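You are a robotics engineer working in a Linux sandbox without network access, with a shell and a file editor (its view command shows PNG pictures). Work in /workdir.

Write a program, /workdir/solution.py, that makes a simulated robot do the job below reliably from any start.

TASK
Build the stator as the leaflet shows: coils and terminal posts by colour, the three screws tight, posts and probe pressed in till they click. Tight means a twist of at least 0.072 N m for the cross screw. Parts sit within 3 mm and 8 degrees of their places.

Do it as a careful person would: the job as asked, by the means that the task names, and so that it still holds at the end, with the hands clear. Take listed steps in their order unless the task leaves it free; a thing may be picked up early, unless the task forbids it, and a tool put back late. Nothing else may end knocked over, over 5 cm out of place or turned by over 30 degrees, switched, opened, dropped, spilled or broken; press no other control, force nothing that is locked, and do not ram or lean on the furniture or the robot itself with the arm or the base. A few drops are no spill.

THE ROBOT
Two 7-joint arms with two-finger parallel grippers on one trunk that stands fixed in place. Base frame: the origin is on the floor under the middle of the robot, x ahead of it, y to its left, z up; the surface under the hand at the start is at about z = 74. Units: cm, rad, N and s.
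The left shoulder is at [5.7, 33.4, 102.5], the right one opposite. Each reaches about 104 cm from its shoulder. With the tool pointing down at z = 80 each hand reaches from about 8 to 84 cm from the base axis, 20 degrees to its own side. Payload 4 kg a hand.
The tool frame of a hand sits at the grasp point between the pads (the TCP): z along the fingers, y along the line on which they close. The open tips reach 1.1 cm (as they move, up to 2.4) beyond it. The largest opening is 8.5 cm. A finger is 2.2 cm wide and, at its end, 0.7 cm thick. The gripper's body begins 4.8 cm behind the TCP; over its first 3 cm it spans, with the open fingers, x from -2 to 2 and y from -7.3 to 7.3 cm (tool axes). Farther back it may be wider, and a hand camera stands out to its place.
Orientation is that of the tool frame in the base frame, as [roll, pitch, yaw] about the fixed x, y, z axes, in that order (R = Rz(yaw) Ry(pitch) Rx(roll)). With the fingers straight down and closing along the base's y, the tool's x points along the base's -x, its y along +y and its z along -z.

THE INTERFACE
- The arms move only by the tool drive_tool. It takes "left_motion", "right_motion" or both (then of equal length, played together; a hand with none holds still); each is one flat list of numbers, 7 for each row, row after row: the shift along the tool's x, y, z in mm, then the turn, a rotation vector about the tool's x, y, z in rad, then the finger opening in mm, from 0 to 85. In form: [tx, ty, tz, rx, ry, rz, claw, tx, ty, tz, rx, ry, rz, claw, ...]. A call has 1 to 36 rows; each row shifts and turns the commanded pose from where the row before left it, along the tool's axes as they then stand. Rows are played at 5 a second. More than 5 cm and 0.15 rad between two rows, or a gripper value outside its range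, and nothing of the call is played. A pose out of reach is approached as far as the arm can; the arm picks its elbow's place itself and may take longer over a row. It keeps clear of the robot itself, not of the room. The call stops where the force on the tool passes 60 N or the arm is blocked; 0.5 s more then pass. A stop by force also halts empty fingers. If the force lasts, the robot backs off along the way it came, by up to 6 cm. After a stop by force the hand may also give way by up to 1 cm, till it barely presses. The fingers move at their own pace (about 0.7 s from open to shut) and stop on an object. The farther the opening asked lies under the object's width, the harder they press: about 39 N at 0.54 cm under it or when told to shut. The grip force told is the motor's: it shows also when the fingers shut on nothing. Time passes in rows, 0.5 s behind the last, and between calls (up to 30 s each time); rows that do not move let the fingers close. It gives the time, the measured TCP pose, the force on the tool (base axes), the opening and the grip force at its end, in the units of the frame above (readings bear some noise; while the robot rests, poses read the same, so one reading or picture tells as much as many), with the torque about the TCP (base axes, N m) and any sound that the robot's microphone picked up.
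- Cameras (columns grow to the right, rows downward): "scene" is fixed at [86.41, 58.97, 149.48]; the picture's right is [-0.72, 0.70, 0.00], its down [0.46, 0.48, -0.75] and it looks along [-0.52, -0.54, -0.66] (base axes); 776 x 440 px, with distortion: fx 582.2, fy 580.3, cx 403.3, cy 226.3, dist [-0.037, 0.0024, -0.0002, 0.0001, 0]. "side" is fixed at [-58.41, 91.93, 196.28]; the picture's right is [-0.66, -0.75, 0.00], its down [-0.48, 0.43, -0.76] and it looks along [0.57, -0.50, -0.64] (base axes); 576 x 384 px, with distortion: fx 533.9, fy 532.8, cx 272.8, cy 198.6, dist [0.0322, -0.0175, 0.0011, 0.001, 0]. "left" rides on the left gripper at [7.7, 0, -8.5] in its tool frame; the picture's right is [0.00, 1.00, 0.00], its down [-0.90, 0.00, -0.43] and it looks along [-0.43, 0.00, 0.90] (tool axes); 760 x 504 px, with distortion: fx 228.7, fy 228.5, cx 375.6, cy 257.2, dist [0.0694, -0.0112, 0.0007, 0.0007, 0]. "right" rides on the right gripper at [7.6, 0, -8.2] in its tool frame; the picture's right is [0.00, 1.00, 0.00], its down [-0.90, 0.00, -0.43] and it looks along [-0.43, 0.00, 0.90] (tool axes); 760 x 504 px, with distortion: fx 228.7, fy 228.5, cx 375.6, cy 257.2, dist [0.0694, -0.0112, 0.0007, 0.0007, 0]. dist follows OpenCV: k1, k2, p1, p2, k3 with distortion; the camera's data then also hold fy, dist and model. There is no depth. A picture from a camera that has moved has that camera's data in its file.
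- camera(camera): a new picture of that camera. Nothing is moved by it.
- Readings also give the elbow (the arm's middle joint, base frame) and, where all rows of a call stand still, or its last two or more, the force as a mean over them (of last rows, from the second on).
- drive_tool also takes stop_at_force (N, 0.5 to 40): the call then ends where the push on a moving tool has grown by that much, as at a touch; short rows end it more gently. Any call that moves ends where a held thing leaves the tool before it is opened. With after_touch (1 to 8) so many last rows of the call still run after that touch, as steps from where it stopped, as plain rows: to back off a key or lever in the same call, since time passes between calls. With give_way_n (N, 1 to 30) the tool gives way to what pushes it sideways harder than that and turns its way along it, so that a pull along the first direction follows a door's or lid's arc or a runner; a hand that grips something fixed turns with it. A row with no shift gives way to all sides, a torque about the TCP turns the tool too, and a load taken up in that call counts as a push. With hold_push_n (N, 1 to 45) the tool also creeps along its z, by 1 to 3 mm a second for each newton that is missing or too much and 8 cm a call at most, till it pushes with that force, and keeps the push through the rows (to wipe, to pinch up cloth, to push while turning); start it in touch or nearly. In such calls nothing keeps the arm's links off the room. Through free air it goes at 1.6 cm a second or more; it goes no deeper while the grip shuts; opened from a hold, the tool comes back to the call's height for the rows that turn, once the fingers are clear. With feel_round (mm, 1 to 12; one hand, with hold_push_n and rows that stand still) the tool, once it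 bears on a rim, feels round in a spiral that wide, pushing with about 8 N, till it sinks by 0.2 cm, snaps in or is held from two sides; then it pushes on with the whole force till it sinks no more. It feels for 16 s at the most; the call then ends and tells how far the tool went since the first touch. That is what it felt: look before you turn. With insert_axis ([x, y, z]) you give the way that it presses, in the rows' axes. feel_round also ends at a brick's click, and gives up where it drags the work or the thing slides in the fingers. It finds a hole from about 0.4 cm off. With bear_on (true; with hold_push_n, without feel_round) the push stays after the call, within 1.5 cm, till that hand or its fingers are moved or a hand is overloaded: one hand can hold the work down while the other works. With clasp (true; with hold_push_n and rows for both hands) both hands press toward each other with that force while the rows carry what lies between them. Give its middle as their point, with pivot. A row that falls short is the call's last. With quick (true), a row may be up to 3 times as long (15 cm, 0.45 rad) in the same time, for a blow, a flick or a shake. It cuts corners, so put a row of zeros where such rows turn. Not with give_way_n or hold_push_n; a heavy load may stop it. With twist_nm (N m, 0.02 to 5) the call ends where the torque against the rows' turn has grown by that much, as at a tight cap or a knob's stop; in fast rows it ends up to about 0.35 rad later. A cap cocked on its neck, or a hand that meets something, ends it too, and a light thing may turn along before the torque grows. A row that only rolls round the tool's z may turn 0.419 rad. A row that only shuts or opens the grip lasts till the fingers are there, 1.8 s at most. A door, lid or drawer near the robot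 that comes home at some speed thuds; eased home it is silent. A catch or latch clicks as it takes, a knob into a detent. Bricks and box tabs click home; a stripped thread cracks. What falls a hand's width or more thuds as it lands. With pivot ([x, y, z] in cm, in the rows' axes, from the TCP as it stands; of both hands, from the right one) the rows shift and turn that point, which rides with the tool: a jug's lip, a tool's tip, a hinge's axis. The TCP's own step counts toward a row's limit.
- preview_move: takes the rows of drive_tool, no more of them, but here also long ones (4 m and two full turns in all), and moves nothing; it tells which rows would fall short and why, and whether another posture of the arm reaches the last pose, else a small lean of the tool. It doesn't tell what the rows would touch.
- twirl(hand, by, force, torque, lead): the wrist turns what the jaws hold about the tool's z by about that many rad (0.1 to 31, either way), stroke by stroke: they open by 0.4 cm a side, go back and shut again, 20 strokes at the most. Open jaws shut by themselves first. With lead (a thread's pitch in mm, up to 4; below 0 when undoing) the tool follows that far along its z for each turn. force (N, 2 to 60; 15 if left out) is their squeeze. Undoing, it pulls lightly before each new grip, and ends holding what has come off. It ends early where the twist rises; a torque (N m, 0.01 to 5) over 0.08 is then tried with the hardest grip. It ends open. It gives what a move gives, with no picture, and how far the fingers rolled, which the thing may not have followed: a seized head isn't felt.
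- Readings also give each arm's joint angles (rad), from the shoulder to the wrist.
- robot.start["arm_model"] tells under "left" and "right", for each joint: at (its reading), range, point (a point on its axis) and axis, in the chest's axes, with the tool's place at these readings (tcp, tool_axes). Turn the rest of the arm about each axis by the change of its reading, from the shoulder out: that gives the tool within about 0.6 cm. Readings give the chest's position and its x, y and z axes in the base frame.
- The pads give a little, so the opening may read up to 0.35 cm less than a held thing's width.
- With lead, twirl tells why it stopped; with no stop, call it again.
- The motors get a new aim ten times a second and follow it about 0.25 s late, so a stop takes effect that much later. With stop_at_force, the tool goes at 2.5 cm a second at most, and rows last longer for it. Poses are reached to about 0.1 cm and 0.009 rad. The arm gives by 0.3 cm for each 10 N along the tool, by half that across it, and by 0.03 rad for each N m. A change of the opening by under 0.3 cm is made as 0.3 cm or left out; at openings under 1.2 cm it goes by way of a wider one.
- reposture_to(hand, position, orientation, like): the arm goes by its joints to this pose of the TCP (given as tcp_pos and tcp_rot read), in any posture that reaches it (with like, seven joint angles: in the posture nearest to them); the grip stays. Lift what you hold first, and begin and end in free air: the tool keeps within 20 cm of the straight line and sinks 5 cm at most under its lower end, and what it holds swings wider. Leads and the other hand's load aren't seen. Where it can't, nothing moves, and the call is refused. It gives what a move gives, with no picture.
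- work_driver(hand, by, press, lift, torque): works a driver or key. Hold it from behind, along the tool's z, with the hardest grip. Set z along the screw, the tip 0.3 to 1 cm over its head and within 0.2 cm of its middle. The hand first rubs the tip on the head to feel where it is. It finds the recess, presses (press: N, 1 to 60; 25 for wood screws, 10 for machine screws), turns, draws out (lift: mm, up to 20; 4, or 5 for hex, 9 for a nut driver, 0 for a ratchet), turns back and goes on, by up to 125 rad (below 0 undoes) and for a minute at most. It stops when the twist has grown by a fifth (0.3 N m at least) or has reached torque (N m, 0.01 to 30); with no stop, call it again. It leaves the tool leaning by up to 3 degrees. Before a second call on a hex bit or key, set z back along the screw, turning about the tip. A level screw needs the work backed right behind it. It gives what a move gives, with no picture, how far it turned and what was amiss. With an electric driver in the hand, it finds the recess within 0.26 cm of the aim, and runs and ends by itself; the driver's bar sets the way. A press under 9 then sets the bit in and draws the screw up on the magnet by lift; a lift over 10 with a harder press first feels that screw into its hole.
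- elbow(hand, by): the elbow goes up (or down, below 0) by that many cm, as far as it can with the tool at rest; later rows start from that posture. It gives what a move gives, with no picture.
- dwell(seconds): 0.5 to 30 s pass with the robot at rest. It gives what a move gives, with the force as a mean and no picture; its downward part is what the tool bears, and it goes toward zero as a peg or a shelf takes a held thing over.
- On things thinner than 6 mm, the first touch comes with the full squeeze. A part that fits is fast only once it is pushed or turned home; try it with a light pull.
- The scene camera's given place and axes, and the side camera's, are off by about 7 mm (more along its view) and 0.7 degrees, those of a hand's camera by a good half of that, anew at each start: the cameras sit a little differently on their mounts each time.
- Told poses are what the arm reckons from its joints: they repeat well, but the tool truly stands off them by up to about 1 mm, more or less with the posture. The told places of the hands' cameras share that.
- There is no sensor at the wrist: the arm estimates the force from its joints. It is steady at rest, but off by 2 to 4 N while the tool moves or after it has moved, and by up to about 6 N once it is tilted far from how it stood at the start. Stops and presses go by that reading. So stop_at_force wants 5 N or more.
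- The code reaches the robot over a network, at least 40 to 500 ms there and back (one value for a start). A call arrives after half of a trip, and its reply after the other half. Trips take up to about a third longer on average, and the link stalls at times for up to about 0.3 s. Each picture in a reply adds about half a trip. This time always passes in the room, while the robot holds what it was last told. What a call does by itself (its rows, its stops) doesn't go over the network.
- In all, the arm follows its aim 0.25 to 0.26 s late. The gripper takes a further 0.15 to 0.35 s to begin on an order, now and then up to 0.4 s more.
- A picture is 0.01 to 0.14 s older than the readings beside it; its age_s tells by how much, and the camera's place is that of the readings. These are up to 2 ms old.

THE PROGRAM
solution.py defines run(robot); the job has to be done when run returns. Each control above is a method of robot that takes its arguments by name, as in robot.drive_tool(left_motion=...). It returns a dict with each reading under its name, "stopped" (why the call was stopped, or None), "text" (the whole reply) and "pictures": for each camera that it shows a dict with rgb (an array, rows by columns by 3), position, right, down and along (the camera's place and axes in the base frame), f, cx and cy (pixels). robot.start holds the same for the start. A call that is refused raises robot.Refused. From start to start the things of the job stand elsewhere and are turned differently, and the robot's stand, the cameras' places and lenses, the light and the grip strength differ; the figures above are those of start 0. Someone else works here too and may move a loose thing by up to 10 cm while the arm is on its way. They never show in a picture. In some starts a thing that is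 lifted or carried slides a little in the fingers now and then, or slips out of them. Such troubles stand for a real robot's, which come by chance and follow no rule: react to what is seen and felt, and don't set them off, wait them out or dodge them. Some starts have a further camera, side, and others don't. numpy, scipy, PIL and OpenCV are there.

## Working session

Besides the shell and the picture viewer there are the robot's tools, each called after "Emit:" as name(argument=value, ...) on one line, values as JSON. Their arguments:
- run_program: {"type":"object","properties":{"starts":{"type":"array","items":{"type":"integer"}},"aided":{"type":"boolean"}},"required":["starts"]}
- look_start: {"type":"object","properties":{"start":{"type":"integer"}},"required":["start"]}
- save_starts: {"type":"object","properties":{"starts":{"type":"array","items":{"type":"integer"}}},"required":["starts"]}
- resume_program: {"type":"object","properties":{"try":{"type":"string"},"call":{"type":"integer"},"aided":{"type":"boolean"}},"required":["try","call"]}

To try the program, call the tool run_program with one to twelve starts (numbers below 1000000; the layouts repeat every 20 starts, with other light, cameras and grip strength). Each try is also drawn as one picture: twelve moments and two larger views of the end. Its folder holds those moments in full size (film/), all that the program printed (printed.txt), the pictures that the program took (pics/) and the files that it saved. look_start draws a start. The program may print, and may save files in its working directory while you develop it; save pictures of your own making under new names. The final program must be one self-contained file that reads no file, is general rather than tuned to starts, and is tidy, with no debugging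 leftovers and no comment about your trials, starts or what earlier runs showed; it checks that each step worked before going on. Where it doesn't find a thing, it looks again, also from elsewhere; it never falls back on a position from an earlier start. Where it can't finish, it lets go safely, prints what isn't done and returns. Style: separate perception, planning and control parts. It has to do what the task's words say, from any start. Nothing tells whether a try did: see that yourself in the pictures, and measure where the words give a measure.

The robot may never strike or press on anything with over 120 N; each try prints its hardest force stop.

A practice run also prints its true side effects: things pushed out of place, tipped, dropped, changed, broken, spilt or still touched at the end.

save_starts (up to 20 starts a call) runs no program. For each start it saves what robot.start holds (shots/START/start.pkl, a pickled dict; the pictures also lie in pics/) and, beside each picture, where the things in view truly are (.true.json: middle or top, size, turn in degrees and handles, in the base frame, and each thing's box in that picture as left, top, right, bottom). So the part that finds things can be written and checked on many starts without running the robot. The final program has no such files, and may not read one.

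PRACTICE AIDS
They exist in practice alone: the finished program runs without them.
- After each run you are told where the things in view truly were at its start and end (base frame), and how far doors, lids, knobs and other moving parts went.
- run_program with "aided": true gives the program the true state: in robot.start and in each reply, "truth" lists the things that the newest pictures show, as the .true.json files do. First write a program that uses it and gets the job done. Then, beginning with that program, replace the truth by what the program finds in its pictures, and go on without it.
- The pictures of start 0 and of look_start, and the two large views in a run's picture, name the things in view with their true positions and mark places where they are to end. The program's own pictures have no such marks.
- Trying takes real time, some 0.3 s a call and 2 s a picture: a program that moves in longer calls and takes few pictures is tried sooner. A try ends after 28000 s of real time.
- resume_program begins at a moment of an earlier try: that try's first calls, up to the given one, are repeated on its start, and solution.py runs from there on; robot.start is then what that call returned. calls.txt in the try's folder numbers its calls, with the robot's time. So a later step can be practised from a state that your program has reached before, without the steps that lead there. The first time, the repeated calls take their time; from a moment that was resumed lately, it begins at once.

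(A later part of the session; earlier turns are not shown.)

```bash
cd /workdir && cat src/24_scene.py
```

```text
@dataclass(eq=False)
class Kind:
    """A sort of thing: how many there are, how it looks and what room it takes, in its own frame.

    Rest is its pose in the frame of its pattern, which lies on the bench. Balls cover it when carried.
    Toppled holds its other looks, for when it has fallen over.
    """
    name: str
    count: int
    pattern: Pattern
    outline: object
    solids: list
    balls: np.ndarray = None
    middle: tuple = (0, 0, 0)
    rest: np.ndarray = None
    peg: Peg = None
    toppled: tuple = ()


def coil_kind(colour):
    fan = rad(np.linspace(-27, 27, 4))
    outline = np.r_[polar(COIL_OUTER + 0.05, fan), polar(COIL_INNER, fan[[3, 0]])]
    kind = Kind(colour + " coil", 2, coil_pattern(colour), coil_outline(colour),
                [solid(outline, 0, COIL_TOP), drum(polar(PIN_CIRCLE, 0), 0.15, 0, PIN_TOP)],
                np.array([(3.4, y, z, 1.5) for y in (-0.8, 0.8) for z in (1.2, 4.0)]), COIL_MIDDLE, np.eye(4))
    kind.toppled = [replace(kind, pattern=toppled_pattern(colour, down), outline=toppled_outline(colour),
                            rest=toppled(down)) for down in rad([0, 119, 180, 241])]
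    return kind


def ring_kind():
    solids = [drum(0, RING_OUTER, 0, RING_TOP)] + [drum(ear, 0.8, 0, RING_TOP) for ear in polar(EAR_CIRCLE, EARS)]
    solids += [drum(polar(SOCKET_CIRCLE, angle), 0.76, 0, SOCKET_TOP) for angle in SOCKETS.values()]
    return Kind("ring", 1, ring_pattern(), ring_outline, solids,
                np.c_[circle(5.8, 12, 0.9), np.full(12, 1.1)], rest=np.eye(4))


def peg_kind(peg, count=1, pattern=None, outline=None):
    balls = [(0, 0, z, radius) for low, high, radius, _ in peg.sections
             for z in np.linspace(low, high, int(high - low) // 2 + 3)[1:-1]]
    return Kind(peg.name, count, pattern or peg_pattern(peg), outline or peg_outline(peg),
                [drum(0, radius, low, high) for low, high, radius, _ in peg.sections],
                np.array(balls), peg.middle, lying(peg), peg)


HOUSING = Kind("housing", 1, housing_pattern(True), housing_outline,
               [box((-PLATE_HALF, -PLATE_HALF, 0), (PLATE_HALF, PLATE_HALF, PLATE_TOP)), drum(0, 5.3, 0, RIM_TOP),
                drum(PROBE_HOLE, 0.8, 0, PROBE_HOLE[2])]
               + [drum(ear, 0.7, 0, PILLAR_TOP) for ear in polar(EAR_CIRCLE, EARS)], rest=np.eye(4))
RACK = Kind("rack", 1, rack_pattern(), rack_outline,
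            [box((-RACK_LENGTH / 2, -RACK_WIDTH / 2, 0), (RACK_LENGTH / 2, RACK_WIDTH / 2, RACK_TOP)),
             box((-13.9, -RACK_WIDTH / 2, 0), (13.9, RACK_WIDTH / 2, 0.6))], rest=np.eye(4))
LEAFLET = Kind("leaflet", 1, leaflet_pattern(), leaflet_outline,
               placed(turn(x=np.pi / 2), [solid([(-9.7, 0), (9.9, 0), (5.9, 26.8), (5.3, 26.8)], -21.1, 21.1)]))
COILS = {colour: coil_kind(colour) for colour in POCKETS}
RING = ring_kind()
SCREWS = peg_kind(SCREW, 3)
SCREWDRIVER = peg_kind(DRIVER, 1, driver_pattern(), driver_outline)
TERMINALS = {colour: peg_kind(peg) for colour, peg in POSTS.items()}
SENSOR = peg_kind(PROBE)
BIG_TO_SMALL = [HOUSING, RACK, RING, SCREWDRIVER, *COILS.values(), SENSOR, *TERMINALS.values(), SCREWS]


@dataclass(eq=False)
class Hole:
    """Where a peg goes: the place of its tip, in the frame of ring or housing, and how deep that lies."""
    kind: Kind
    tip: np.ndarray
    depth: float
    in_ring: bool = True


SCREW_HOLES = [Hole(SCREWS, polar(EAR_CIRCLE, angle, -0.3), RING_TOP + 0.3) for angle in EARS]
CLICK_HOLES = [Hole(TERMINALS[colour], polar(SOCKET_CIRCLE, angle, SOCKET_TOP - 0.9), 0.9)
               for colour, angle in SOCKETS.items()] + [Hole(SENSOR, PROBE_HOLE - 2.4 * UP, 2.4, False)]


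@dataclass(eq=False)
class Thing:
    """A thing that was seen: how well it matched, from how far and in how many views; and grasps tried in vain."""
    kind: Kind
    pose: np.ndarray
    score: float = 1.0
    range: float = 0.0
    views: int = 1
    tried: tuple = ()

    @property
    def middle(self):
        return apply(self.pose, self.kind.middle)

    @property
    def solids(self):
        return placed(self.pose, self.kind.solids)

    @property
    def stands(self):
        return self.pose[2, 2] > 0.8

    @property
    def defies_grip(self):
        return self.pose[2, 2] < -0.8 or len(self.tried) > 3


def settled(views, kind, pose):
    """Fits a thing that rests on the bench to views. Thin shafts, like ends and arcs need several beginnings."""
    pivot = shift(*apply(pose, kind.middle))
    poses, spreads = [pose], [0.4, 0.4, 0.04, 0, 0, 0.12]
    if kind is SCREWDRIVER:
        poses = [about(apply(pose, 14 * UP), turn(z=yaw)) @ pose @ shift(z=slide)
                 for yaw in rad([-4, -2, 0, 2, 4]) for slide in (-0.7, 0, 0.6)]
    elif kind is LEAFLET:
        spreads = [0.4, 0.4, 0, 0, 0, 0.01]
    elif kind in TERMINALS.values():
        poses.append(about(pivot[:3, 3], turn(z=np.pi)) @ pose)
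    elif kind in COILS.values():
        poses += [pose @ turn(z=yaw) for yaw in rad([-14, -7, 7, 14])]
    elif kind.middle is COIL_MIDDLE:
        poses = [about(apply(pose, (COIL_MIDDLE[0], 0, COIL_TOP / 2)), turn(z=yaw)) @ pose @ shift(z=slide)
                 for yaw in (0, np.pi) for slide in (-0.5, 0, 0.5)]
        spreads = [0.4, 0.4, 0.1, 0.04, 0.04, 0.12]
    return best_of(fit(views, kind.outline, first, spreads, pivot=pivot) for first in poses)


def best_of(fits):
    return max(fits, key=lambda result: result.share)


def in_fingers(view, kind, pose):
    """Fits a held part, given and found in the tool frame. It may have slid or tipped between the pads."""
    grip, pose = view.tool @ shift(z=fingertip(view.gap) - 0.5), view.tool @ pose
    found = fit([view], kind.outline, pose, [0.12, 0.05, 0.05, 0.01, 0.02, 0.01], (3, 2, 1.5), grip)
    if found.share < 0.75:
        slides = ((0, 0, 0), (0.4, 0, 0), (-0.4, 0, 0), (0, 0.5, 0), (0, 1.0, 0), (0, 0, 0.15), (0, 0, -0.15))
        slid = best_of(fit([view], kind.outline, grip @ shift(x, 0, z) @ turn(y=tip) @ inverse(grip) @ pose,
                           [0.3, 0.04, 0.3, 0.015, 0.1, 0.015], (6, 4, 3, 2, 1.5), grip) for x, z, tip in slides)
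        found = slid if slid.share > found.share + 0.12 else found
    return replace(found, pose=inverse(view.tool) @ found.pose)


def bit_in_view(view, pose):
    """Fits the held driver's end, seen against the bench. It tips about the place where the pads hold it."""
    grip = view.tool @ shift(z=fingertip(view.gap) - 1.2)
    firsts = [grip @ turn(x, y) @ inverse(grip) @ view.tool @ pose
              for x in np.linspace(-0.075, 0.075, 7) for y in np.linspace(-0.12, 0.12, 9)]
    found = best_of(fit([view], bit_outline, first, [0, 0, 0, 0.03, 0.03, 0], (4, 3, 2, 1.5), grip) for first in firsts)
    return Fit(inverse(view.tool) @ found.pose, found.share, found.sureness)


def in_seat(view, kind, seat):
    """Fits a part that was let go at its seat; it may have stuck higher up."""
    return best_of(fit([view], kind.outline, raised(seat, height), [0.1, 0.1, 0.3, 0.02, 0.02, 0.03],
                       pivot=shift(*apply(seat, kind.middle))) for height in (0, 0.8, 1.6))


def calibrate_colours(views):
    """Sets a camera's white balance so that the bench, which fills most of these views, looks as usual."""
    colours = []
    for view in views:
        spots = grid(np.arange(32, 75), view.eye[1] + np.arange(-30, 31), BENCH)
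        colours.append(view.sample(view.rgb, view.project(spots[view.sees(spots, 0.5)])))
    colours = np.concatenate(colours) + 1.0
    gains = np.array(BENCH_COLOUR) / np.median(colours / colours[:, 1:2], 0)
    views[0].mount.gains = np.clip(gains, 0.65, 1.5).astype(np.float32)
    for view in views:
        view.maps.clear()


def calibrate_by_pads(views):
    """Finds where a hand's camera sits from where the finger pads show."""
    sightings = [(view, pads_outline(view.gap), lambda six, v=view: inverse(v.told @ step(six)) @ v.tool, False)
                 for view in views]
    tries = [refine(sightings, [0.6, 0.6, 1.0, 0, 0, 0], (8, 5, 3, 2, 1.5), (x, y, z, 0, 0, 0))
             for x, y, z in itertools.product((0, -0.45, 0.45), (-0.25, 0.25), (0, -1, 1))]
    views[0].mount.error = max(tries, key=lambda result: result[1])[0]


def calibrate_by_housing(views, housing):
    """Finds how a hand's camera sits and where the housing is, from views at several yaws."""
    mount, sightings = views[0].mount, []
    for view in views:
        def seen(numbers, view=view):
            return inverse(view.told @ step(numbers[:6]))

        sightings += [(view, housing_outline, lambda n, seen=seen: seen(n) @ housing @ step(n[6:]), True),
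                      (view, pads_outline(view.gap), lambda n, seen=seen, v=view: seen(n) @ v.tool, False)]
    spreads = [0.6, 0.6, 1.0, 0.01, 0.01, 0.01, 0.5, 0.5, 0.5, 0.003, 0.003, 0.05]
    numbers, share, _ = refine(sightings, spreads, (6, 4, 3, 2, 2, 1.5, 1.5), np.r_[mount.error, np.zeros(6)])
    if share < 0.45:
        raise Setback("the housing doesn't look as it should")
    mount.error = numbers[:6]
    pose = housing @ step(numbers[6:])
    return upright(*pose[:3, 3], yaw_of(pose))


class Scene:
    """What is known of the bench: loose things, what is fitted into the housing, and marks that look like things."""

    CELLS = np.stack(np.meshgrid(np.arange(10.0, 105), np.arange(-85.0, 86), indexing="ij"), -1)

    def __init__(self):
        self.bench, self.surveyed = BENCH, False
        self.things, self.fitted, self.marks = [], [], []
        self.bare = np.zeros(self.CELLS.shape[:2], bool)

    def wanted(self, kind):
        """How many of a kind must still lie about."""
        return kind.count - sum(thing.kind is kind for thing in self.fitted)

    def loose(self, kind):
        """The likeliest things of a kind, as many as are wanted at most."""
        things = [thing for thing in self.things if thing.kind is kind]
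        return sorted(things, key=lambda thing: -thing.score - 0.04 * min(thing.views, 4))[:self.wanted(kind)]

    def missing(self):
        return [kind for kind in BIG_TO_SMALL if len(self.loose(kind)) < self.wanted(kind)]

    @property
    def housing(self):
        return self.loose(HOUSING)[0]

    @property
    def ring(self):
        """The fitted ring, or None."""
        return next((part for part in self.fitted if part.kind is RING), None)

    def seat(self, hole):
        """The pose of a peg in its hole."""
        return self.housing.pose @ (self.ring.pose if hole.in_ring else np.eye(4)) @ shift(*hole.tip)

    def seated(self):
        """The fitted parts, in the base frame."""
        return [Thing(part.kind, self.housing.pose @ part.pose) for part in self.fitted]

    def solids(self, without=None, kinds=(LEAFLET, *BIG_TO_SMALL)):
        """The room that things take; the fitted parts go with the housing."""
        things = [thing for kind in kinds for thing in self.loose(kind) if thing is not without]
        if any(thing.kind is HOUSING for thing in things):
            things += self.seated()
        return [planes for thing in things for planes in thing.solids]

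    def unseen(self):
        """Room to keep out of: at first all of the bench, later either side, where other work may stand."""
        sides = self.CELLS[0, self.bare.sum(0) > 15, 1]
        top = self.bench + LEAFLET_TOP[2]
        if not len(sides):
            return [box((20, -200, 0), (200, 200, top))]
        return [box((20, -200, 0), (200, sides.min() - 12, top)), box((20, sides.max() + 12, 0), (200, 200, top))]

    def on_bench(self, spots, radius):
        """The share of bare bench around each spot."""
        cells = np.round(np.asarray(spots)[..., None, :2] + circle(radius, 12, 0)[:, :2] - self.CELLS[0, 0])
        inside = ((cells >= 0) & (cells < self.bare.shape)).all(-1)
        cells = np.clip(cells, 0, np.array(self.bare.shape) - 1).astype(int)
        return (self.bare[cells[..., 0], cells[..., 1]] & inside).mean(-1)

    def inland(self, spots):
        """How far spots lie from the edge of the bench, which is the biggest bare patch."""
        patches = cv2.connectedComponents(cv2.erode(self.bare.astype(np.uint8), np.ones((3, 3))))[1]
        cells = self.CELLS[patches == np.bincount(patches[patches > 0], minlength=1).argmax()]
        return 1 - room_from([solid(cv2.convexHull(cells.astype(np.float32))[:, 0], 0, 1000)], spots)

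    def risk(self, spots):
        """How bad it would be to drop a thing from each spot: high up, or near the edge, housing or leaflet."""
        height, floor = spots[:, 2] - self.bench, spots * [1, 1, 0] + (self.bench + 0.1) * UP
        spread = 9 + 0.8 * height
        return (0.05 * height + 2.5 * ramp(self.inland(spots) / spread, 1.1, 0)
                + 2 * ramp(distance(spots, self.housing.middle), 17, 7)
                + 0.8 * ramp(room_from(self.solids(kinds=[LEAFLET]), floor) / spread, 0.9, 0))

    def has_room(self, kind, poses):
        """Whether a thing would lie well on the bench and clear of all others, in each pose."""
        balls = place_balls(poses, kind.balls)
        return ((room_from(self.solids(), balls[..., :3]) > balls[..., 3] + 2)
                & (self.on_bench(balls[..., :3], 4) > 0.7)).all(1)

    def free_spots(self, radius):
        """Places on the bench with bare room around them."""
        spots = self.CELLS[::2, ::2][self.bare[::2, ::2]]
        spots = np.c_[spots, np.full(len(spots), self.bench)]
        spots = spots[(self.on_bench(spots, radius + 1) > 0.8) & (self.on_bench(spots, radius / 2) > 0.8)]
        return spots[room_from(self.solids(), spots + 0.3 * UP) > radius]

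    def note_bench(self, view):
        spots = np.concatenate([self.CELLS, np.full(self.bare.shape + (1,), self.bench)], -1)
        self.bare |= view.sees(spots, 0.3) & (view.shows("bench", view.project(spots)) > 0.6)

    def find_leaflet(self, views):
        places = np.array(list(itertools.product(np.arange(50, 112, 2.0), np.arange(-36, 37, 3.0),
                                                 rad(np.arange(-42, 43, 7.0)))))
        scores = agreement(views, LEAFLET.pattern, places, self.bench)
        score, (x, y, yaw) = max((climb(views, LEAFLET.pattern, places[k], self.bench, 1.5)
                                  for k in np.argsort(-scores)[:6]), key=lambda pair: pair[0])
        if score > 0.5:
            pose = fit(views, leaflet_outline, upright(x, y, self.bench, yaw), [1, 1, 0, 0, 0, 0.05], (8, 5, 3, 2)).pose
            self.things = [thing for thing in self.things if thing.kind is not LEAFLET]
            self.things.append(Thing(LEAFLET, pose, score))

    def sight(self, view, kind, centre=None, within=np.inf):
        """The things of a kind that a view shows on the bench, but not on or behind bigger things."""
        bigger = BIG_TO_SMALL[:BIG_TO_SMALL.index(kind)] + [LEAFLET]
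        if kind.peg is None or kind is SCREWDRIVER:
            bigger = [other for other in bigger if other is not RACK]
        others = self.solids(kinds=bigger) if kind is not HOUSING else []

        def allowed(spots):
            near = np.flatnonzero((distance(spots, view.eye) < 1.5 * (view.eye[2] - self.bench))
                                  & (distance(spots, spots if centre is None else centre) < within))
            near = near[(self.on_bench(spots[near], 2 + kind.pattern.size / 2) > 0.3) & (self.inland(spots[near]) > 1)]
            return near[~crosses(others, view.eye, spots[near], 0.5 if kind is SCREWS else 0.15)]

        things = []
        for match, pose in search(view, kind.pattern, self.bench, allowed, 2 * self.wanted(kind) + 1):
            if match > 0.28:
                fitted = settled([view], kind, pose @ kind.rest)
                things.append(Thing(kind, fitted.pose, (match + fitted.share) / 2))
        for guise in kind.toppled if self.surveyed else ():
            for match, pose in search(view, guise.pattern, self.bench, allowed, 2):
                if match > 0.6:
                    fitted = settled([view], guise, pose @ guise.rest)
                    things.append(Thing(kind, fitted.pose, match * (0.15 + fitted.share)))
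        things = [thing for thing in things if thing.score > (0.7 if kind is SCREWS else 0.54)]
        if kind is SCREWS and self.surveyed:
            things += [Thing(kind, pose @ shift(z=SCREW.length) @ turn(x=np.pi), 0.7 * match)
                       for match, pose in search(view, upended_pattern(), self.bench, allowed, 5)
                       if match > 0.94 and all(distance(pose[:3, 3], thing.middle) > 1.6 for thing in things)]
        things = [thing for thing in things if room_from(others, thing.middle) > 0.1
                  and not any(mark.kind is kind and distance(mark.middle, thing.middle) < 0.7 for mark in self.marks)]
        for driver in self.loose(SCREWDRIVER) if kind is SCREWS else ():
            shaft = apply(driver.pose, np.arange(-1, 11, 0.5)[:, None] * UP)
            things = [thing for thing in things if not self.lines_up(view, thing.middle, shaft)]
        if kind.peg and kind is not SCREWDRIVER:
            things += [thing for thing in self.in_rack(view, kind)
                       if centre is None or distance(thing.middle, centre) < within]
        for thing in things:
            thing.range = np.linalg.norm(thing.middle - view.eye)
        return things

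    @staticmethod
    def lines_up(view, point, others):
        """Whether a view shows a point next to one of some others."""
        return distance(view.on_plane(view.project(others), point[2]), point).min() < 1.2

    def in_rack(self, view, kind):
        """The pegs of a kind that stand in the rack. A screw shows by hiding its hole."""
        if not self.loose(RACK):
            return []
        holes = apply(self.loose(RACK)[0].pose, RACK_HOLES)
        ways = holes - view.eye
        seen = view.sees(holes, 0.5) & (np.linalg.norm(ways, axis=1) < np.minimum(50, -1.4 * ways[:, 2]))
        if kind is SCREWS:
            seen &= ~crosses(self.solids(kinds=(SENSOR, *TERMINALS.values())), view.eye, holes, 0.4)
            grey = view.image.min(2)
            dots = view.sample(grey, view.project(holes[:, None] + grid(*[np.linspace(-0.2, 0.2, 5)] * 2, 0)))
            white = np.median(view.sample(grey, view.project(holes[:, None] + circle(1.1, 8, 0))), 1)
            depth = (1 - dots.min(1) / white) * np.linalg.norm(ways, axis=1)
            seen &= white > 140
            usual = np.percentile(depth[seen], 65) if seen.sum() >= 3 else 0
            scores = 0.9 - 0.55 * depth / usual if usual > 6 else np.zeros(len(holes))
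        else:
            low, high, radius, colour = max(kind.peg.sections, key=lambda section: section[1] - section[0]
                                            if section[3] != "steel" else 0)
            body = np.concatenate([circle(0.8 * radius, 8, RACK_FLOOR - RACK_TOP + z)
                                   for z in np.linspace(low, high, 5)[1:-1]])
            share = {name: view.shows(name, view.project(holes[:, None] + body)).mean(1)
                     for name in (colour, "red", "blue")}
            scores = 0.9 * ramp(share[colour], 0, 0.3)
            if colour == "yellow":
                scores *= ramp(share["red"] + share["blue"], 0.15, 0.05)
        return [Thing(kind, shift(*hole[:2], self.bench + RACK_FLOOR), score)
                for hole, score in zip(holes[seen], scores[seen]) if score > 0.55]

    def merge(self, new):
        """Adds a sighting; of two at one place, the nearer and better one counts."""
        for old in self.things:
            if old.kind is new.kind and distance(old.middle, new.middle) < 0.5 + 0.6 * new.kind.pattern.size:
                old.views += 1
                if new.score - 0.004 * new.range > old.score - 0.004 * old.range:
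                    old.pose, old.score, old.range = new.pose, new.score, new.range
                return
        self.things.append(new)

    def take_in(self, views, kinds):
        """Looks for kinds of things in views."""
        for view in views:
            self.note_bench(view)
        for kind in (kind for kind in BIG_TO_SMALL if kind in kinds and self.wanted(kind)):
            for view in views:
                for thing in self.sight(view, kind):
                    self.merge(thing)
            if kind in (HOUSING, RACK):
                for thing in self.loose(kind):
                    thing.pose = fit(views, kind.outline, thing.pose, [0.5, 0.5, 0, 0, 0, 0.05], (4, 3, 2)).pose

    def check(self, view, thing):
        """Finds a thing again in a close view; it may have been moved. Forgets it if it isn't there."""
        for other in self.loose(RACK) + self.loose(SCREWDRIVER) + self.loose(LEAFLET):
            if other is not thing and room_from(other.solids, thing.middle) < 6:
                found = settled([view], other.kind, other.pose)
                other.pose = found.pose if found.share > 0.5 else other.pose
        rivals = [other.middle for other in self.loose(thing.kind) if other is not thing]
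        found = [new for new in self.sight(view, thing.kind, thing.middle, 15)
                 if all(distance(new.middle, rival) > 1.5 for rival in rivals)]
        if not found:
            self.things.remove(thing)
            return False
        best = max(found, key=lambda new: new.score - 0.01 * distance(new.middle, thing.middle))
        thing.pose, thing.score, thing.range, thing.views = best.pose, best.score, best.range, 4
        self.things = [other for other in self.things if other is thing or other.kind is not thing.kind
                       or distance(other.middle, thing.middle) > 1.5]
        return True

    def check_housing(self, view):
        """Corrects the poses of housing and ring by a close view. Tells whether the housing has been moved."""
        found, moved = self.fit_stator(view, self.housing.pose), False
        if found.share < 0.45:
            places = search(view, housing_pattern(not self.ring), self.bench,
                            lambda spots: distance(spots, self.housing.middle) < 20, 3)
            best = best_of([found] + [self.fit_stator(view, pose) for _, pose in places])
            found, moved = best, best.share > 0.45 and best is not found
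        if found.share > 0.45:
            self.housing.pose = found.pose
            if self.ring:
                ring = fit([view.behind(self.hiding())], ring_outline, found.pose @ self.ring.pose,
                           [0.1, 0.1, 0, 0, 0, 0.02], (3, 2, 1.5))
                self.ring.pose = inverse(found.pose) @ ring.pose if ring.share > 0.5 else self.ring.pose
        return moved

    def hiding(self):
        """The solids of the fitted parts that hide some of housing and ring."""
        return [planes for part in self.seated() if part.kind is not RING for planes in part.solids]

    def fit_stator(self, view, pose):
        """Fits the housing, as far as it is built."""
        def with_ring(eye):
            ring = self.ring.pose
            return joined([plate_outline(eye), ring_outline(apply(inverse(ring), eye)).moved(ring)])

        hiding = placed(pose @ inverse(self.housing.pose), self.hiding())
        return fit([view.behind(hiding)], with_ring if self.ring else housing_outline, pose,
                   [0.3, 0.3, 0.06, 0, 0, 0.03])
```

```bash
cd /workdir && cat src/30_planning.py src/32_tasks.py
```

```text
# ======================================================================================
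# Planning: what the arms can reach, what is in their way, and how to get there
# ======================================================================================

class Kinematics:
    """One arm's model. All methods work on many postures at once."""

    def __init__(self, model, chest):
        self.zero = np.array(model["at"])
        self.low, self.high = np.array(model["range"]).T + np.array([[0.1], [-0.1]])
        self.low[[3, 5]], self.high[0] = (0.22, 0.15), 1.22
        self.points = apply(chest, model["point"])
        self.axes = unit(np.array(model["axis"]) @ chest[:3, :3].T)
        tool_axes = Rotation.from_matrix(np.array(model["tool_axes"]).T).as_matrix()
        self.tool = chest @ frame(tool_axes, model["tcp"])
        self.shoulder = self.points[1]
        self.column = np.array([[*(self.shoulder - depth * UP), 5.5] for depth in (0, 8, 16, 24)])

    def forward(self, joints):
        """The joints' places and axes, and the tool's pose."""
        angles = np.atleast_2d(joints) - self.zero
        moved = np.tile(np.eye(4), (len(angles), 1, 1))
        points, axes = [], []
        for angle, point, axis in zip(angles.T, self.points, self.axes):
            points.append(moved[:, :3, :3] @ point + moved[:, :3, 3])
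            axes.append(moved[:, :3, :3] @ axis)
            cross = np.cross(np.eye(3), axis)
            link = np.tile(np.eye(4), (len(angles), 1, 1))
            link[:, :3, :3] += (np.sin(angle)[:, None, None] * cross
                                + (1 - np.cos(angle))[:, None, None] * (cross @ cross))
            link[:, :3, 3] = point - link[:, :3, :3] @ point
            moved = moved @ link
        return np.stack(points, 1), np.stack(axes, 1), moved @ self.tool

    def solve(self, poses, seeds, rounds=30):
        """Postures near the seeds that reach the poses, and which of them do."""
        joints = np.clip(np.atleast_2d(seeds), self.low, self.high)
        poses = np.broadcast_to(poses, (len(joints), 4, 4))
        for count in range(rounds + 1):
            points, axes, tools = self.forward(joints)
            twist = Rotation.from_matrix(poses[:, :3, :3] @ tools[:, :3, :3].transpose(0, 2, 1))
            error = np.c_[(poses[:, :3, 3] - tools[:, :3, 3]) / 30, twist.as_rotvec()]
            if count == rounds:
                return joints, np.linalg.norm(error, axis=1) < 0.002
            columns = np.concatenate([np.cross(axes, tools[:, None, :3, 3] - points) / 30, axes], 2)
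            jacobian = columns.transpose(0, 2, 1)
            damping = 1e-4 + 0.05 * (error ** 2).sum(1)
            pseudo = columns @ np.linalg.inv(jacobian @ columns + damping[:, None, None] * np.eye(6))
            ease = -0.3 * self.strain(joints)[1] * (count < rounds - 8)
            change = ease + (pseudo @ (error - (jacobian @ ease[..., None])[..., 0])[..., None])[..., 0]
            change /= np.maximum(1, np.abs(change).max(1, keepdims=True) / 0.5)
            joints = np.clip(joints + change, self.low, self.high)

    def carry(self, places, seeds):
        """Postures that bring the tool to places with the wrist left as in the seeds, and which do."""
        joints, moving = np.array(seeds), [0, 1, 3]
        for _ in range(12):
            points, axes, tools = self.forward(joints)
            error = places - tools[:, :3, 3]
            columns = np.cross(axes, tools[:, None, :3, 3] - points)[:, moving]
            system = columns @ columns.transpose(0, 2, 1) + 30 * np.eye(3)
            joints[:, moving] += np.clip(np.linalg.solve(system, columns @ error[..., None])[..., 0], -0.3, 0.3)
            joints = np.clip(joints, self.low, self.high)
        return joints, np.linalg.norm(error, axis=1) < 4

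    def strain(self, joints):
        """How far the elbow is swung out and joints crowd their limits; also the gradient."""
        over = np.maximum(joints - self.high + 0.35, 0) - np.maximum(self.low + 0.35 - joints, 0)
        swing = joints * [0, 0, 1, 0, 0, 0, 0]
        return (2 * over ** 2 + 0.25 * swing ** 2).sum(-1), 4 * over + 0.5 * swing

    def seeds(self, pose):
        """Elbow-up postures that face the pose, with the wrist turned various ways."""
        wrist = apply(pose, [0, 0, -31]) - self.points[0]
        heading = np.clip(np.arctan2(wrist[1], wrist[0]) * np.sign(self.axes[0, 2]), -2, 2)
        rolls = (0,) if pose[2, 2] < -0.8 else (-1.7, 1.7)
        return np.array([[heading, 0.7, 0, 1.5, roll, 1.1, spin] for roll in rolls for spin in (-2, 0, 2)])

    def links(self, joints):
        """Balls (x, y, z, radius) along the upper arm and forearm."""
        points = self.forward(joints)[0]
        centres = np.stack([points[:, a] + t * (points[:, b] - points[:, a])
                            for a, b in ((1, 3), (3, 5)) for t in np.linspace(0.2, 1, 5)], 1)
        return np.concatenate([centres, np.full(centres.shape[:2] + (1,), 5.5)], 2)


def hand_balls(gap):
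    """Balls (x, y, z, radius) that cover the hand and wrist, in the tool frame."""
    tip, half, skin = fingertip(gap), gap / 2, PAD_THICKNESS / 2
    finger = [(x, half + skin, tip - z, skin)
              for x in np.linspace(-1, 1, 4) * (PAD_HALF_WIDTH - skin) for z in (skin, 1.0, 1.7, 2.4)]
    finger += [(0, half + 0.8, tip - 3.9, 1.3), (0, half + 1.5, tip - 5.4, 1.7),
               (0, 3.3 + gap / 4, -5.5, 2.0), (0, 4.0 + gap / 7, -8.0, 2.0), (0, 1.6, -7.0, 2.3),
               (7.8, 1.2, -9.0, 2.6)]
    wrist = [(0, 0, z, 4.8) for z in (-12, -16, -20, -25, -30)] + [(6, 0, -17, 3.5), (4.5, 0, -10.5, 2.4)]
    return np.r_[finger, np.array(finger) * [1, -1, 1, 1], wrist]


class Surroundings:
    """What an arm has to keep clear of: the bench, convex solids and the other arm's balls."""

    def __init__(self, bench, solids, balls):
        self.bench, self.solids, self.balls = bench, solids, balls

    def with_balls(self, balls):
        return Surroundings(self.bench, self.solids, np.r_[self.balls, balls])

    def clearance(self, balls):
        """The least room that each set of balls has."""
        centres, radii = balls[..., :3], balls[..., 3]
        room = room_from(self.solids, centres)
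        if len(self.balls):
            squares = ((centres ** 2).sum(-1)[..., None] - 2 * centres @ self.balls[:, :3].T
                       + (self.balls[:, :3] ** 2).sum(-1))
            room = np.minimum(room, (np.sqrt(np.maximum(squares, 0)) - self.balls[:, 3]).min(-1))
        above = centres[..., 2] - self.bench + np.where(radii < 0.5, 1.0, 0.0)
        return (np.minimum(room, above) - radii).min(-1)


class Planner:
    """Finds postures and routes for one arm, as it stands, in given surroundings."""

    def __init__(self, kinematics, joints, surroundings):
        self.kinematics, self.joints, self.surroundings = kinematics, joints, surroundings

    def hand_room(self, poses, gap):
        return self.surroundings.clearance(place_balls(poses, hand_balls(gap)))

    def arm_is_clear(self, joints):
        return (self.surroundings.clearance(self.kinematics.links(joints)) > 2) & (np.abs(joints[:, 2]) < 1.6)

    def postures(self, poses):
        """The easiest posture for each pose and its cost, which is infinite out of reach."""
        arm = self.kinematics
        best, costs = np.tile(self.joints, (len(poses), 1)), np.full(len(poses), np.inf)
        near = [k for k, pose in enumerate(poses)
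                if np.linalg.norm(apply(pose, [0, 0, -31]) - arm.shoulder) < 73.6]
        if not near:
            return best, costs
        seeds = [np.r_[arm.seeds(poses[k]), [self.joints]] for k in near]
        owners = np.repeat(near, [len(group) for group in seeds])
        joints, reached = arm.solve(np.array(poses)[owners], np.concatenate(seeds))
        reached &= self.arm_is_clear(joints)
        cost = arm.strain(joints)[0] + 0.04 * np.abs(joints - self.joints).sum(1)
        for owner, posture, value in zip(owners[reached], joints[reached], cost[reached]):
            if value < costs[owner]:
                best[owner], costs[owner] = posture, value
        return best, costs

    def stroke_costs(self, strokes):
        """Postures and costs for strokes: lists of poses, passed in line from the first on."""
        if not len(strokes):
            return np.zeros((0, 7)), np.zeros(0)
        strokes = np.array(strokes)
        postures, costs = self.postures(strokes[:, 0])
        alive = np.flatnonzero(np.isfinite(costs))
        joints = postures[alive]
        for poses in strokes[alive, 1:].transpose(1, 0, 2, 3) if len(alive) else ():
            joints, reached = self.kinematics.solve(poses, joints, 14)
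            costs[alive] += np.where(reached & self.arm_is_clear(joints), self.kinematics.strain(joints)[0], np.inf)
        return postures, costs

    def descents(self, tools, gaps, height):
        """Postures at a height above tool poses, and what it costs to go down from there."""
        room = np.array([self.hand_room(tool, gap)[0] for tool, gap in zip(tools, gaps)])
        postures, costs = np.tile(self.joints, (len(tools), 1)), np.full(len(tools), np.inf)
        free = np.flatnonzero(room > 0.03)
        postures[free], costs[free] = self.stroke_costs([[raised(tools[k], height), tools[k]] for k in free])
        return postures, costs + 0.8 * ramp(room, 1.2, 0)

    def way_is_clear(self, joints, tools, balls, margin):
        """Whether a way keeps its margin, or at least as much room as there is at its ends."""
        room = self.surroundings.clearance(np.concatenate(
            [place_balls(tools, balls), self.kinematics.links(joints)], 1))
        gone = [np.linalg.norm(tools[:, :3, 3] - end[:3, 3], axis=1) for end in tools[[0, -1]]]
        wanted = np.minimum(room[0] + 0.2 * gone[0], room[-1] + 0.2 * gone[1]) - 0.2
        return bool((room >= np.minimum(margin, wanted)).all())

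    def hop_is_clear(self, first, last, balls, margin):
        """Whether the arm may go by its joints from one posture to another."""
        count = int(8 + 12 * np.abs(last - first).max())
        joints = np.linspace(first, last, count)
        tools = self.kinematics.forward(joints)[2]
        path = tools[:, :3, 3]
        return (np.linalg.norm(path - np.linspace(path[0], path[-1], count), axis=1).max() < 16
                and path[:, 2].min() > path[[0, -1], 2].min() - 3.5
                and self.way_is_clear(joints, tools, balls, margin))

    def line_is_clear(self, first, last, balls, margin):
        """Whether the tool may go straight from one pose to another."""
        length, angle = apart(first, last)
        tools, joints = [first] + between(first, last, int(max(length / 2.5, angle / 0.15)) + 1), [self.joints]
        for tool in tools[1:]:
            posture, reached = self.kinematics.solve(tool, joints[-1], 8)
            if not reached[0]:
                return False
            joints.append(posture[0])
        return self.way_is_clear(np.array(joints), np.array(tools), balls, margin)

    def waypoints(self, goal, balls, margin):
        """Free postures between the present one and the goal, higher up or to the side."""
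        arm = self.kinematics
        ends = arm.forward([self.joints, goal])[2][:, :3, 3]
        outward = np.array([0, np.sign(arm.shoulder[1]), 0])
        places, seeds = [], []
        for t in np.linspace(0, 1, 7):
            place = ends[0] + t * (ends[1] - ends[0])
            back = unit((arm.shoulder - place) * [1, 1, 0])
            for lift, draw, side in ((0, 0, 0), (3, 0, 0), (1, 9, 0), (1, -9, 0), (1, -17, 0), (7, 0, 0), (13, 0, 0),
                                     (8, 8, 0), (10, 0, 16), (22, 0, 0), (22, 14, 0), (22, -12, 0)):
                places.append(place + lift * UP + draw * back + side * outward)
                seeds.append(self.joints + t * (goal - self.joints))
        seeds = np.array(seeds)
        seeds[:, 5] = np.maximum(seeds[:, 5], 0.7)
        stops, reached = arm.carry(np.array(places), seeds)
        stops = stops[reached]
        return stops[self.surroundings.clearance(place_balls(arm.forward(stops)[2], balls)) > margin]

    def hop_costs(self, first, lasts, risk):
        """The time that hops take, weighed by the risk of the places that they pass, if that is given."""
        times = 1.1 + 2.8 * np.abs(lasts - first).max(1)
        if risk is None:
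            return times
        joints = np.linspace(first, lasts, 5).reshape(-1, 7)
        return times * (0.2 + risk(self.kinematics.forward(joints)[2][:, :3, 3]).reshape(5, -1).mean(0))

    def route(self, goal, balls, margin, risk=None):
        """Postures that lead to the goal posture by clear hops, or None."""
        nodes = np.r_[[self.joints, goal], self.waypoints(goal, balls, margin)]
        queue, done = [(0.0, (0,))], set()
        while queue:
            cost, path = heapq.heappop(queue)
            node = path[-1]
            if node in done or len(path) > 1 and not self.hop_is_clear(nodes[path[-2]], nodes[node], balls, margin):
                continue
            if node == 1:
                return nodes[list(path[1:])]
            done.add(node)
            for other, more in enumerate(self.hop_costs(nodes[node], nodes, risk)):
                if other not in done:
                    heapq.heappush(queue, (cost + more, path + (other,)))
        return None


HOVER, BACK_OFF = 8.0, 5.0
# How far a hand may lean, and by how much that is turned aside from the way to its shoulder.
LEANS = rad([(0, 0), (7, 0), (13, 0), (20, 0), (27, 0), (10, 75), (10, -75), (20, 75), (20, -75)])


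@dataclass
class Grasp:
    """The tool's pose in a part's frame once shut on it, the part's width there, and the opening before.

    A low grasp has its fingertips so near the bench that they first feel for it; then it may sidle towards the part.
    Slack is doubt about the width.
    """
    tool: np.ndarray
    width: float
    opening: float
    cost: float = 0.0
    low: bool = False
    slack: float = 0.0
    sidle: float = 0.0


def radial_grasps(angle, inner, outer, tips, leans=(0,)):
    """Grasps from above across a curved part, between two radii."""
    width = outer - inner
    return [Grasp(turn(z=angle) @ upright(inner + width / 2, 0, tips, yaw) @ turn(y=lean) @ frame(DOWN)
                  @ shift(z=-fingertip(width)), width, width + 1.1, 8 * abs(lean))
            for yaw in (-np.pi / 2, np.pi / 2) for lean in leans]


COIL_GRASPS = radial_grasps(0, COIL_OUTER - COIL_WIDTH, COIL_OUTER, COIL_GRIP, rad([0, -9, 9]))
RING_GRASPS = [grasp for angle in rad([0, 68, 112, 180, 235, 305])
               for grasp in radial_grasps(angle, np.sqrt(RING_INNER ** 2 - PAD_HALF_WIDTH ** 2), RING_OUTER, 0.15)]


def low_grasps(thing, ground, held, width, opening, toward, leans):
    """Grasps with the fingertips down at the bench; the hand leans toward a point, for more reach or room.

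    Ground is a frame on the bench between the pads, which must reach past the held points of the thing.
    """
    centre, held = ground[:3, 3], apply(thing.pose, held)
    corners = [(x * PAD_HALF_WIDTH, y * (opening / 2 + PAD_THICKNESS), fingertip(opening))
               for x in (-1, 1) for y in (-1, 1)]
    grasps = []
    for flip, (lean, aside) in itertools.product((0, np.pi), leans):
        tool = ground @ turn(z=flip) @ frame(DOWN) @ shift(z=-fingertip(width))
        tool = leaned(tool, np.r_[centre[:2], held[:, 2].max()], apply(about(centre, turn(z=aside)), toward), lean)
        tool = raised(tool, centre[2] + 0.08 - apply(tool, corners)[:, 2].min())
        depth = fingertip(width) - apply(inverse(tool), held)[:, 2].max()
        if depth > 0.15:
            grasps.append(Grasp(inverse(thing.pose) @ tool, width, opening, 4 * lean + ramp(depth, 0.4, 0), True))
    return grasps


def below(thing, station):
    """A frame on the bench below a height on a lying peg, with x towards its head."""
    return thing.pose @ inverse(thing.kind.rest) @ shift(x=station - thing.kind.peg.length / 2)


def footing(thing):
    """The height of what a lying peg or coil rests on."""
    if thing.kind.peg:
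        return below(thing, 0)[2, 3]
    return apply(thing.pose, np.r_[COIL_CORNERS, COIL_CORNERS + COIL_TOP * UP])[:, 2].min()


def cross_grasps(thing, station, play, shoulder, leans):
    """Grasps across a lying peg, with the pads' middle at a height on it."""
    peg = thing.kind.peg
    low, high, radius, _ = max((section for section in peg.sections
                                if section[0] < station + 0.8 and section[1] > station - 0.8), key=lambda s: s[2])
    if peg.width(station - PAD_HALF_WIDTH - 0.1, station + PAD_HALF_WIDTH + 0.1) > 2 * radius + 0.2:
        return []
    held = np.clip(station + 0.7 * (peg is SCREW), low, high)
    return low_grasps(thing, below(thing, station), [held * UP], 2 * radius, 2 * radius + play, shoulder, leans)


def toppled_grasps(thing, shoulder):
    """Grasps across a coil that has fallen over. A hand that leans toward the pin can stand it up again."""
    held = [(COIL_MIDDLE[0], 0, 2.8)]
    middle, corners = apply(thing.pose, held[0]), apply(thing.pose, COIL_CORNERS + 2.8 * UP)
    ground = upright(*middle[:2], footing(thing), np.arctan2(thing.pose[1, 2], thing.pose[0, 2]))
    sides = apply(inverse(ground), corners)[:, 1]
    ground = ground @ shift(y=(sides.min() + sides.max()) / 2)
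    ways = ((apply(ground, (50, 0, 0)), rad([(15, 0), (25, 0), (35, 0), (45, 0)])), (shoulder, LEANS))
    return [replace(grasp, cost=0.3 * grasp.cost, slack=0.4) for toward, leans in ways
            for grasp in low_grasps(thing, ground, held, 3.45, 5.5, toward, leans)]


def waist_grasps(thing, shoulder):
    """Grasps of a lying peg that leave its head free for the other hand."""
    peg = thing.kind.peg
    return cross_grasps(thing, peg.waist, 1.1, shoulder, LEANS[:1] if peg is SCREW else LEANS[:2])


def head_grasp(peg, lean):
    """The grasp from beyond a peg's head. A leaning hand holds it nearer the pads' lower corner."""
    width = peg.width(peg.neck, peg.neck + PAD_LENGTH)
    tool = shift(z=peg.neck) @ turn(y=lean) @ frame(DOWN) @ shift(np.clip(2 * lean, -0.5, 0.5), 0, -fingertip(width))
    return Grasp(tool, width, width + 1.3, 8 * abs(lean))


def spun(grasp, count=12):
    """A grasp of a peg, from all sides."""
    return [replace(grasp, tool=turn(z=yaw) @ grasp.tool) for yaw in np.arange(count) * 2 * np.pi / count]


def any_grasps(thing, shoulder):
    """All the ways to take a thing up as it lies or stands."""
    peg = thing.kind.peg
    if thing.kind is RING:
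        return RING_GRASPS
    if not peg:
        return COIL_GRASPS if thing.stands else toppled_grasps(thing, shoulder)
    if thing.stands:
        return [grasp for lean in rad([0, -10, 10, -20, 20]) for grasp in spun(head_grasp(peg, lean))]
    if peg is DRIVER:
        return cross_grasps(thing, peg.waist, 1.1, shoulder, LEANS)
    return [grasp for station in np.arange(-0.3, peg.length + 0.5, 0.45)
            for grasp in cross_grasps(thing, station, 0.8, shoulder, LEANS)]


def end_grasps(thing, shoulder):
    """Grasps from end to end, for a peg or coil that lies along something. They may be askew and off the middle."""
    if thing.stands or thing.kind is SCREWDRIVER:
        return []
    peg = thing.kind.peg
    ends = np.array([0 * UP, peg.length * UP] if peg else [(COIL_MIDDLE[0], 0, z) for z in (0, 5.7)])
    first, last = apply(thing.pose, ends)
    middle = upright(*(first + last)[:2] / 2, footing(thing), np.arctan2(*(last - first)[1::-1]) + np.pi / 2)
    length, doubt, grasps = ends[1, 2], 0 if peg else 0.5, []
    for skew, side in itertools.product((0, -0.3, 0.3, -0.6, 0.6), (0, -0.6, 0.6, -1.3, 1.3)):
        width = length * np.cos(skew) + (0.5 if peg else 2.0) * abs(skew)
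        grasps += [replace(grasp, cost=grasp.cost + 1 + abs(side) + 2 * abs(skew), slack=doubt + 0.4 * abs(skew),
                           sidle=0.7 * abs(side))
                   for grasp in low_grasps(thing, middle @ turn(z=skew) @ shift(x=side), ends, width,
                                           min(width + 0.9 + 2 * doubt, WIDEST), shoulder, LEANS[:5])]
    return grasps


def restings(kind, by_head):
    """How a thing may be left on the bench, best first, with its middle over the origin and the bench at zero.

    A peg that is held by its head is left aslant on its tip, to lie down.
    """
    poses = [shift(z=0.1) @ turn(y=0.3)] if by_head else [guise.rest for guise in (kind, *kind.toppled)]
    return [shift(*apply(pose, kind.middle) * [-1, -1, 0]) @ pose for pose in poses]


@dataclass
class Transfer:
    """A way for an arm to take a thing up, with the posture above it; then perhaps a goal and its posture."""
    cost: float
    arm: object
    thing: Thing
    grasp: Grasp
    first: np.ndarray
    goal: int = None
    last: np.ndarray = None


def plan_picks(arm, planner, thing, grasps):
    """The ways for an arm to take a thing up, best first. Those like one that was tried in vain come late."""
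    tools = [thing.pose @ grasp.tool for grasp in grasps if not thing.defies_grip]
    postures, costs = planner.descents(tools, [grasp.opening for grasp in grasps], HOVER)
    costs += [sum(1.0 * all(np.less(apart(tool, vain), (1.5, 0.4))) for vain in thing.tried[1:]) for tool in tools]
    return sorted((Transfer(cost + grasp.cost, arm, thing, grasp, posture)
                   for grasp, posture, cost in zip(grasps, postures, costs) if np.isfinite(cost)),
                  key=lambda pick: pick.cost)


def plan_placing(picks, planner, goals):
    """The best of the picks that can be brought to one of some goals, or None."""
    pairs = list(itertools.product(picks, range(len(goals))))
    postures, costs = planner.descents([goals[k] @ pick.grasp.tool for pick, k in pairs],
                                       [pick.grasp.width + 0.5 for pick, _ in pairs], HOVER)
    return cheapest(replace(pick, cost=pick.cost + cost + 0.04 * np.abs(posture - pick.first).sum(), goal=k,
                            last=posture) for (pick, k), posture, cost in zip(pairs, postures, costs))


def cheapest(plans):
    return min((plan for plan in plans if plan and np.isfinite(plan.cost)), key=lambda plan: plan.cost, default=None)


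@dataclass
class Stance:
    """A pose of the tool, and the posture in which the arm comes to it or above it."""
    cost: float
    arm: object
    tool: np.ndarray
    posture: np.ndarray


def plan_stance(arm, planner, tools, gap, height, costs=0.0):
    """The best of some poses for the tool to come down to from a height."""
    postures, more = planner.descents(tools, [gap] * len(tools), height)
    best = np.argmin(more + costs)
    return Stance((more + costs)[best], arm, tools[best], postures[best])


def plan_poke(arm, planner, point, tip, gap, height, heading=0.0):
    """The best way to bring a tip, given in the tool frame, down on a point, leaning as little as can be."""
    for lean in rad(np.r_[0:17:2, 22, 28]):
        tools = [leaned(upright(*point, yaw) @ frame(DOWN) @ shift(*-tip), point, planner.kinematics.shoulder, lean)
                 for yaw in heading + np.arange(12) * np.pi / 6]
        stance = plan_stance(arm, planner, tools, gap, height, 30 * lean)
        if np.isfinite(stance.cost):
            break
    return stance


def viewpoints(arm, planner, target, depth):
    """For each of twelve yaws, the best stance to look down on a point from."""
    leans = np.array([0, 0.25, 0.5])
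    poses = [leaned(upright(*target, yaw) @ frame(DOWN) @ shift(-4, 0, -depth), target, planner.kinematics.shoulder,
                    lean) for yaw in np.arange(12) * np.pi / 6 for lean in leans]
    postures, costs = planner.postures(poses)
    costs = np.where(planner.hand_room(poses, 4.0) > 2.5, costs, np.inf).reshape(12, -1) + 2 * leans
    return [Stance(costs.flat[k], arm, poses[k], postures[k]) for k in np.arange(12) * len(leans) + costs.argmin(1)]


def views_all_round(stances, roll):
    """Up to three of twelve viewpoints whose yaws differ widely, in the order of least turning from a roll."""
    triples = [[stance for stance in (stances[(first + k * apart_by) % 12] for k in range(3))
                if np.isfinite(stance.cost)] for first in range(12) for apart_by in (3, 4)]

    def cost(triple):
        rolls = [stance.posture[6] for stance in triple]
        return sum(stance.cost - 3 for stance in triple) + 0.05 * (max(rolls, default=0) - min(rolls, default=0))

    return sorted(min(triples, key=cost), key=lambda stance: -stance.posture[6] * np.sign(roll))


@dataclass
class Meeting:
    """Where a peg stands upright between a level hand at its waist and a hand at its head."""
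    pose: np.ndarray
    waist: Grasp
    level: Stance
    head: Grasp
    above: Stance


def plan_meeting(giver, level, taker, above, kind, waist, head, spots):
    """Plans a handover over one of some (x, y, z, cost), given both arms with their planners and grasps."""
    facing = turn(z=-np.arctan2(waist.tool[1, 2], waist.tool[0, 2]))
    height = (facing @ waist.tool)[2, 3]
    poses = np.array([upright(x, y, z - height, heading) for x, y, z, _ in spots
                      for heading in np.arange(16) * np.pi / 8])
    tools, extra = poses @ facing @ waist.tool, np.repeat(np.array(spots)[:, 3], 16)
    inward = -tools[:, 1, 2] * np.sign(level.kinematics.shoulder[1])
    roomy = np.flatnonzero((inward > 0.6) & (level.hand_room(tools, waist.opening) > 2.5)
                           & (level.surroundings.clearance(place_balls(poses, kind.balls)) > 2.5))
    postures, costs = level.stroke_costs([[tools[k], tools[k] @ shift(z=-BACK_OFF)] for k in roomy])
    costs += extra[roomy] + 0.6 * ramp(postures[:, 5], 0.9, 0.3)
    for index in np.argsort(costs)[:np.isfinite(costs).sum()][:24]:
        pose, stance = poses[roomy[index]], Stance(costs[index], giver, tools[roomy[index]], postures[index])
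        balls = np.r_[level.kinematics.links(stance.posture)[0] + [0, 0, 0, 4],
                      place_balls(stance.tool, hand_balls(waist.width))[0]]
        beside = Planner(above.kinematics, above.joints, above.surroundings.with_balls(balls))
        heads = [pose @ turn(z=side * np.pi / 2) @ head.tool for side in (-1, 1)]
        other = plan_stance(taker, beside, heads, head.opening, HOVER)
        if np.isfinite(other.cost):
            return Meeting(pose @ facing, waist, stance, head, other)
    return None
```

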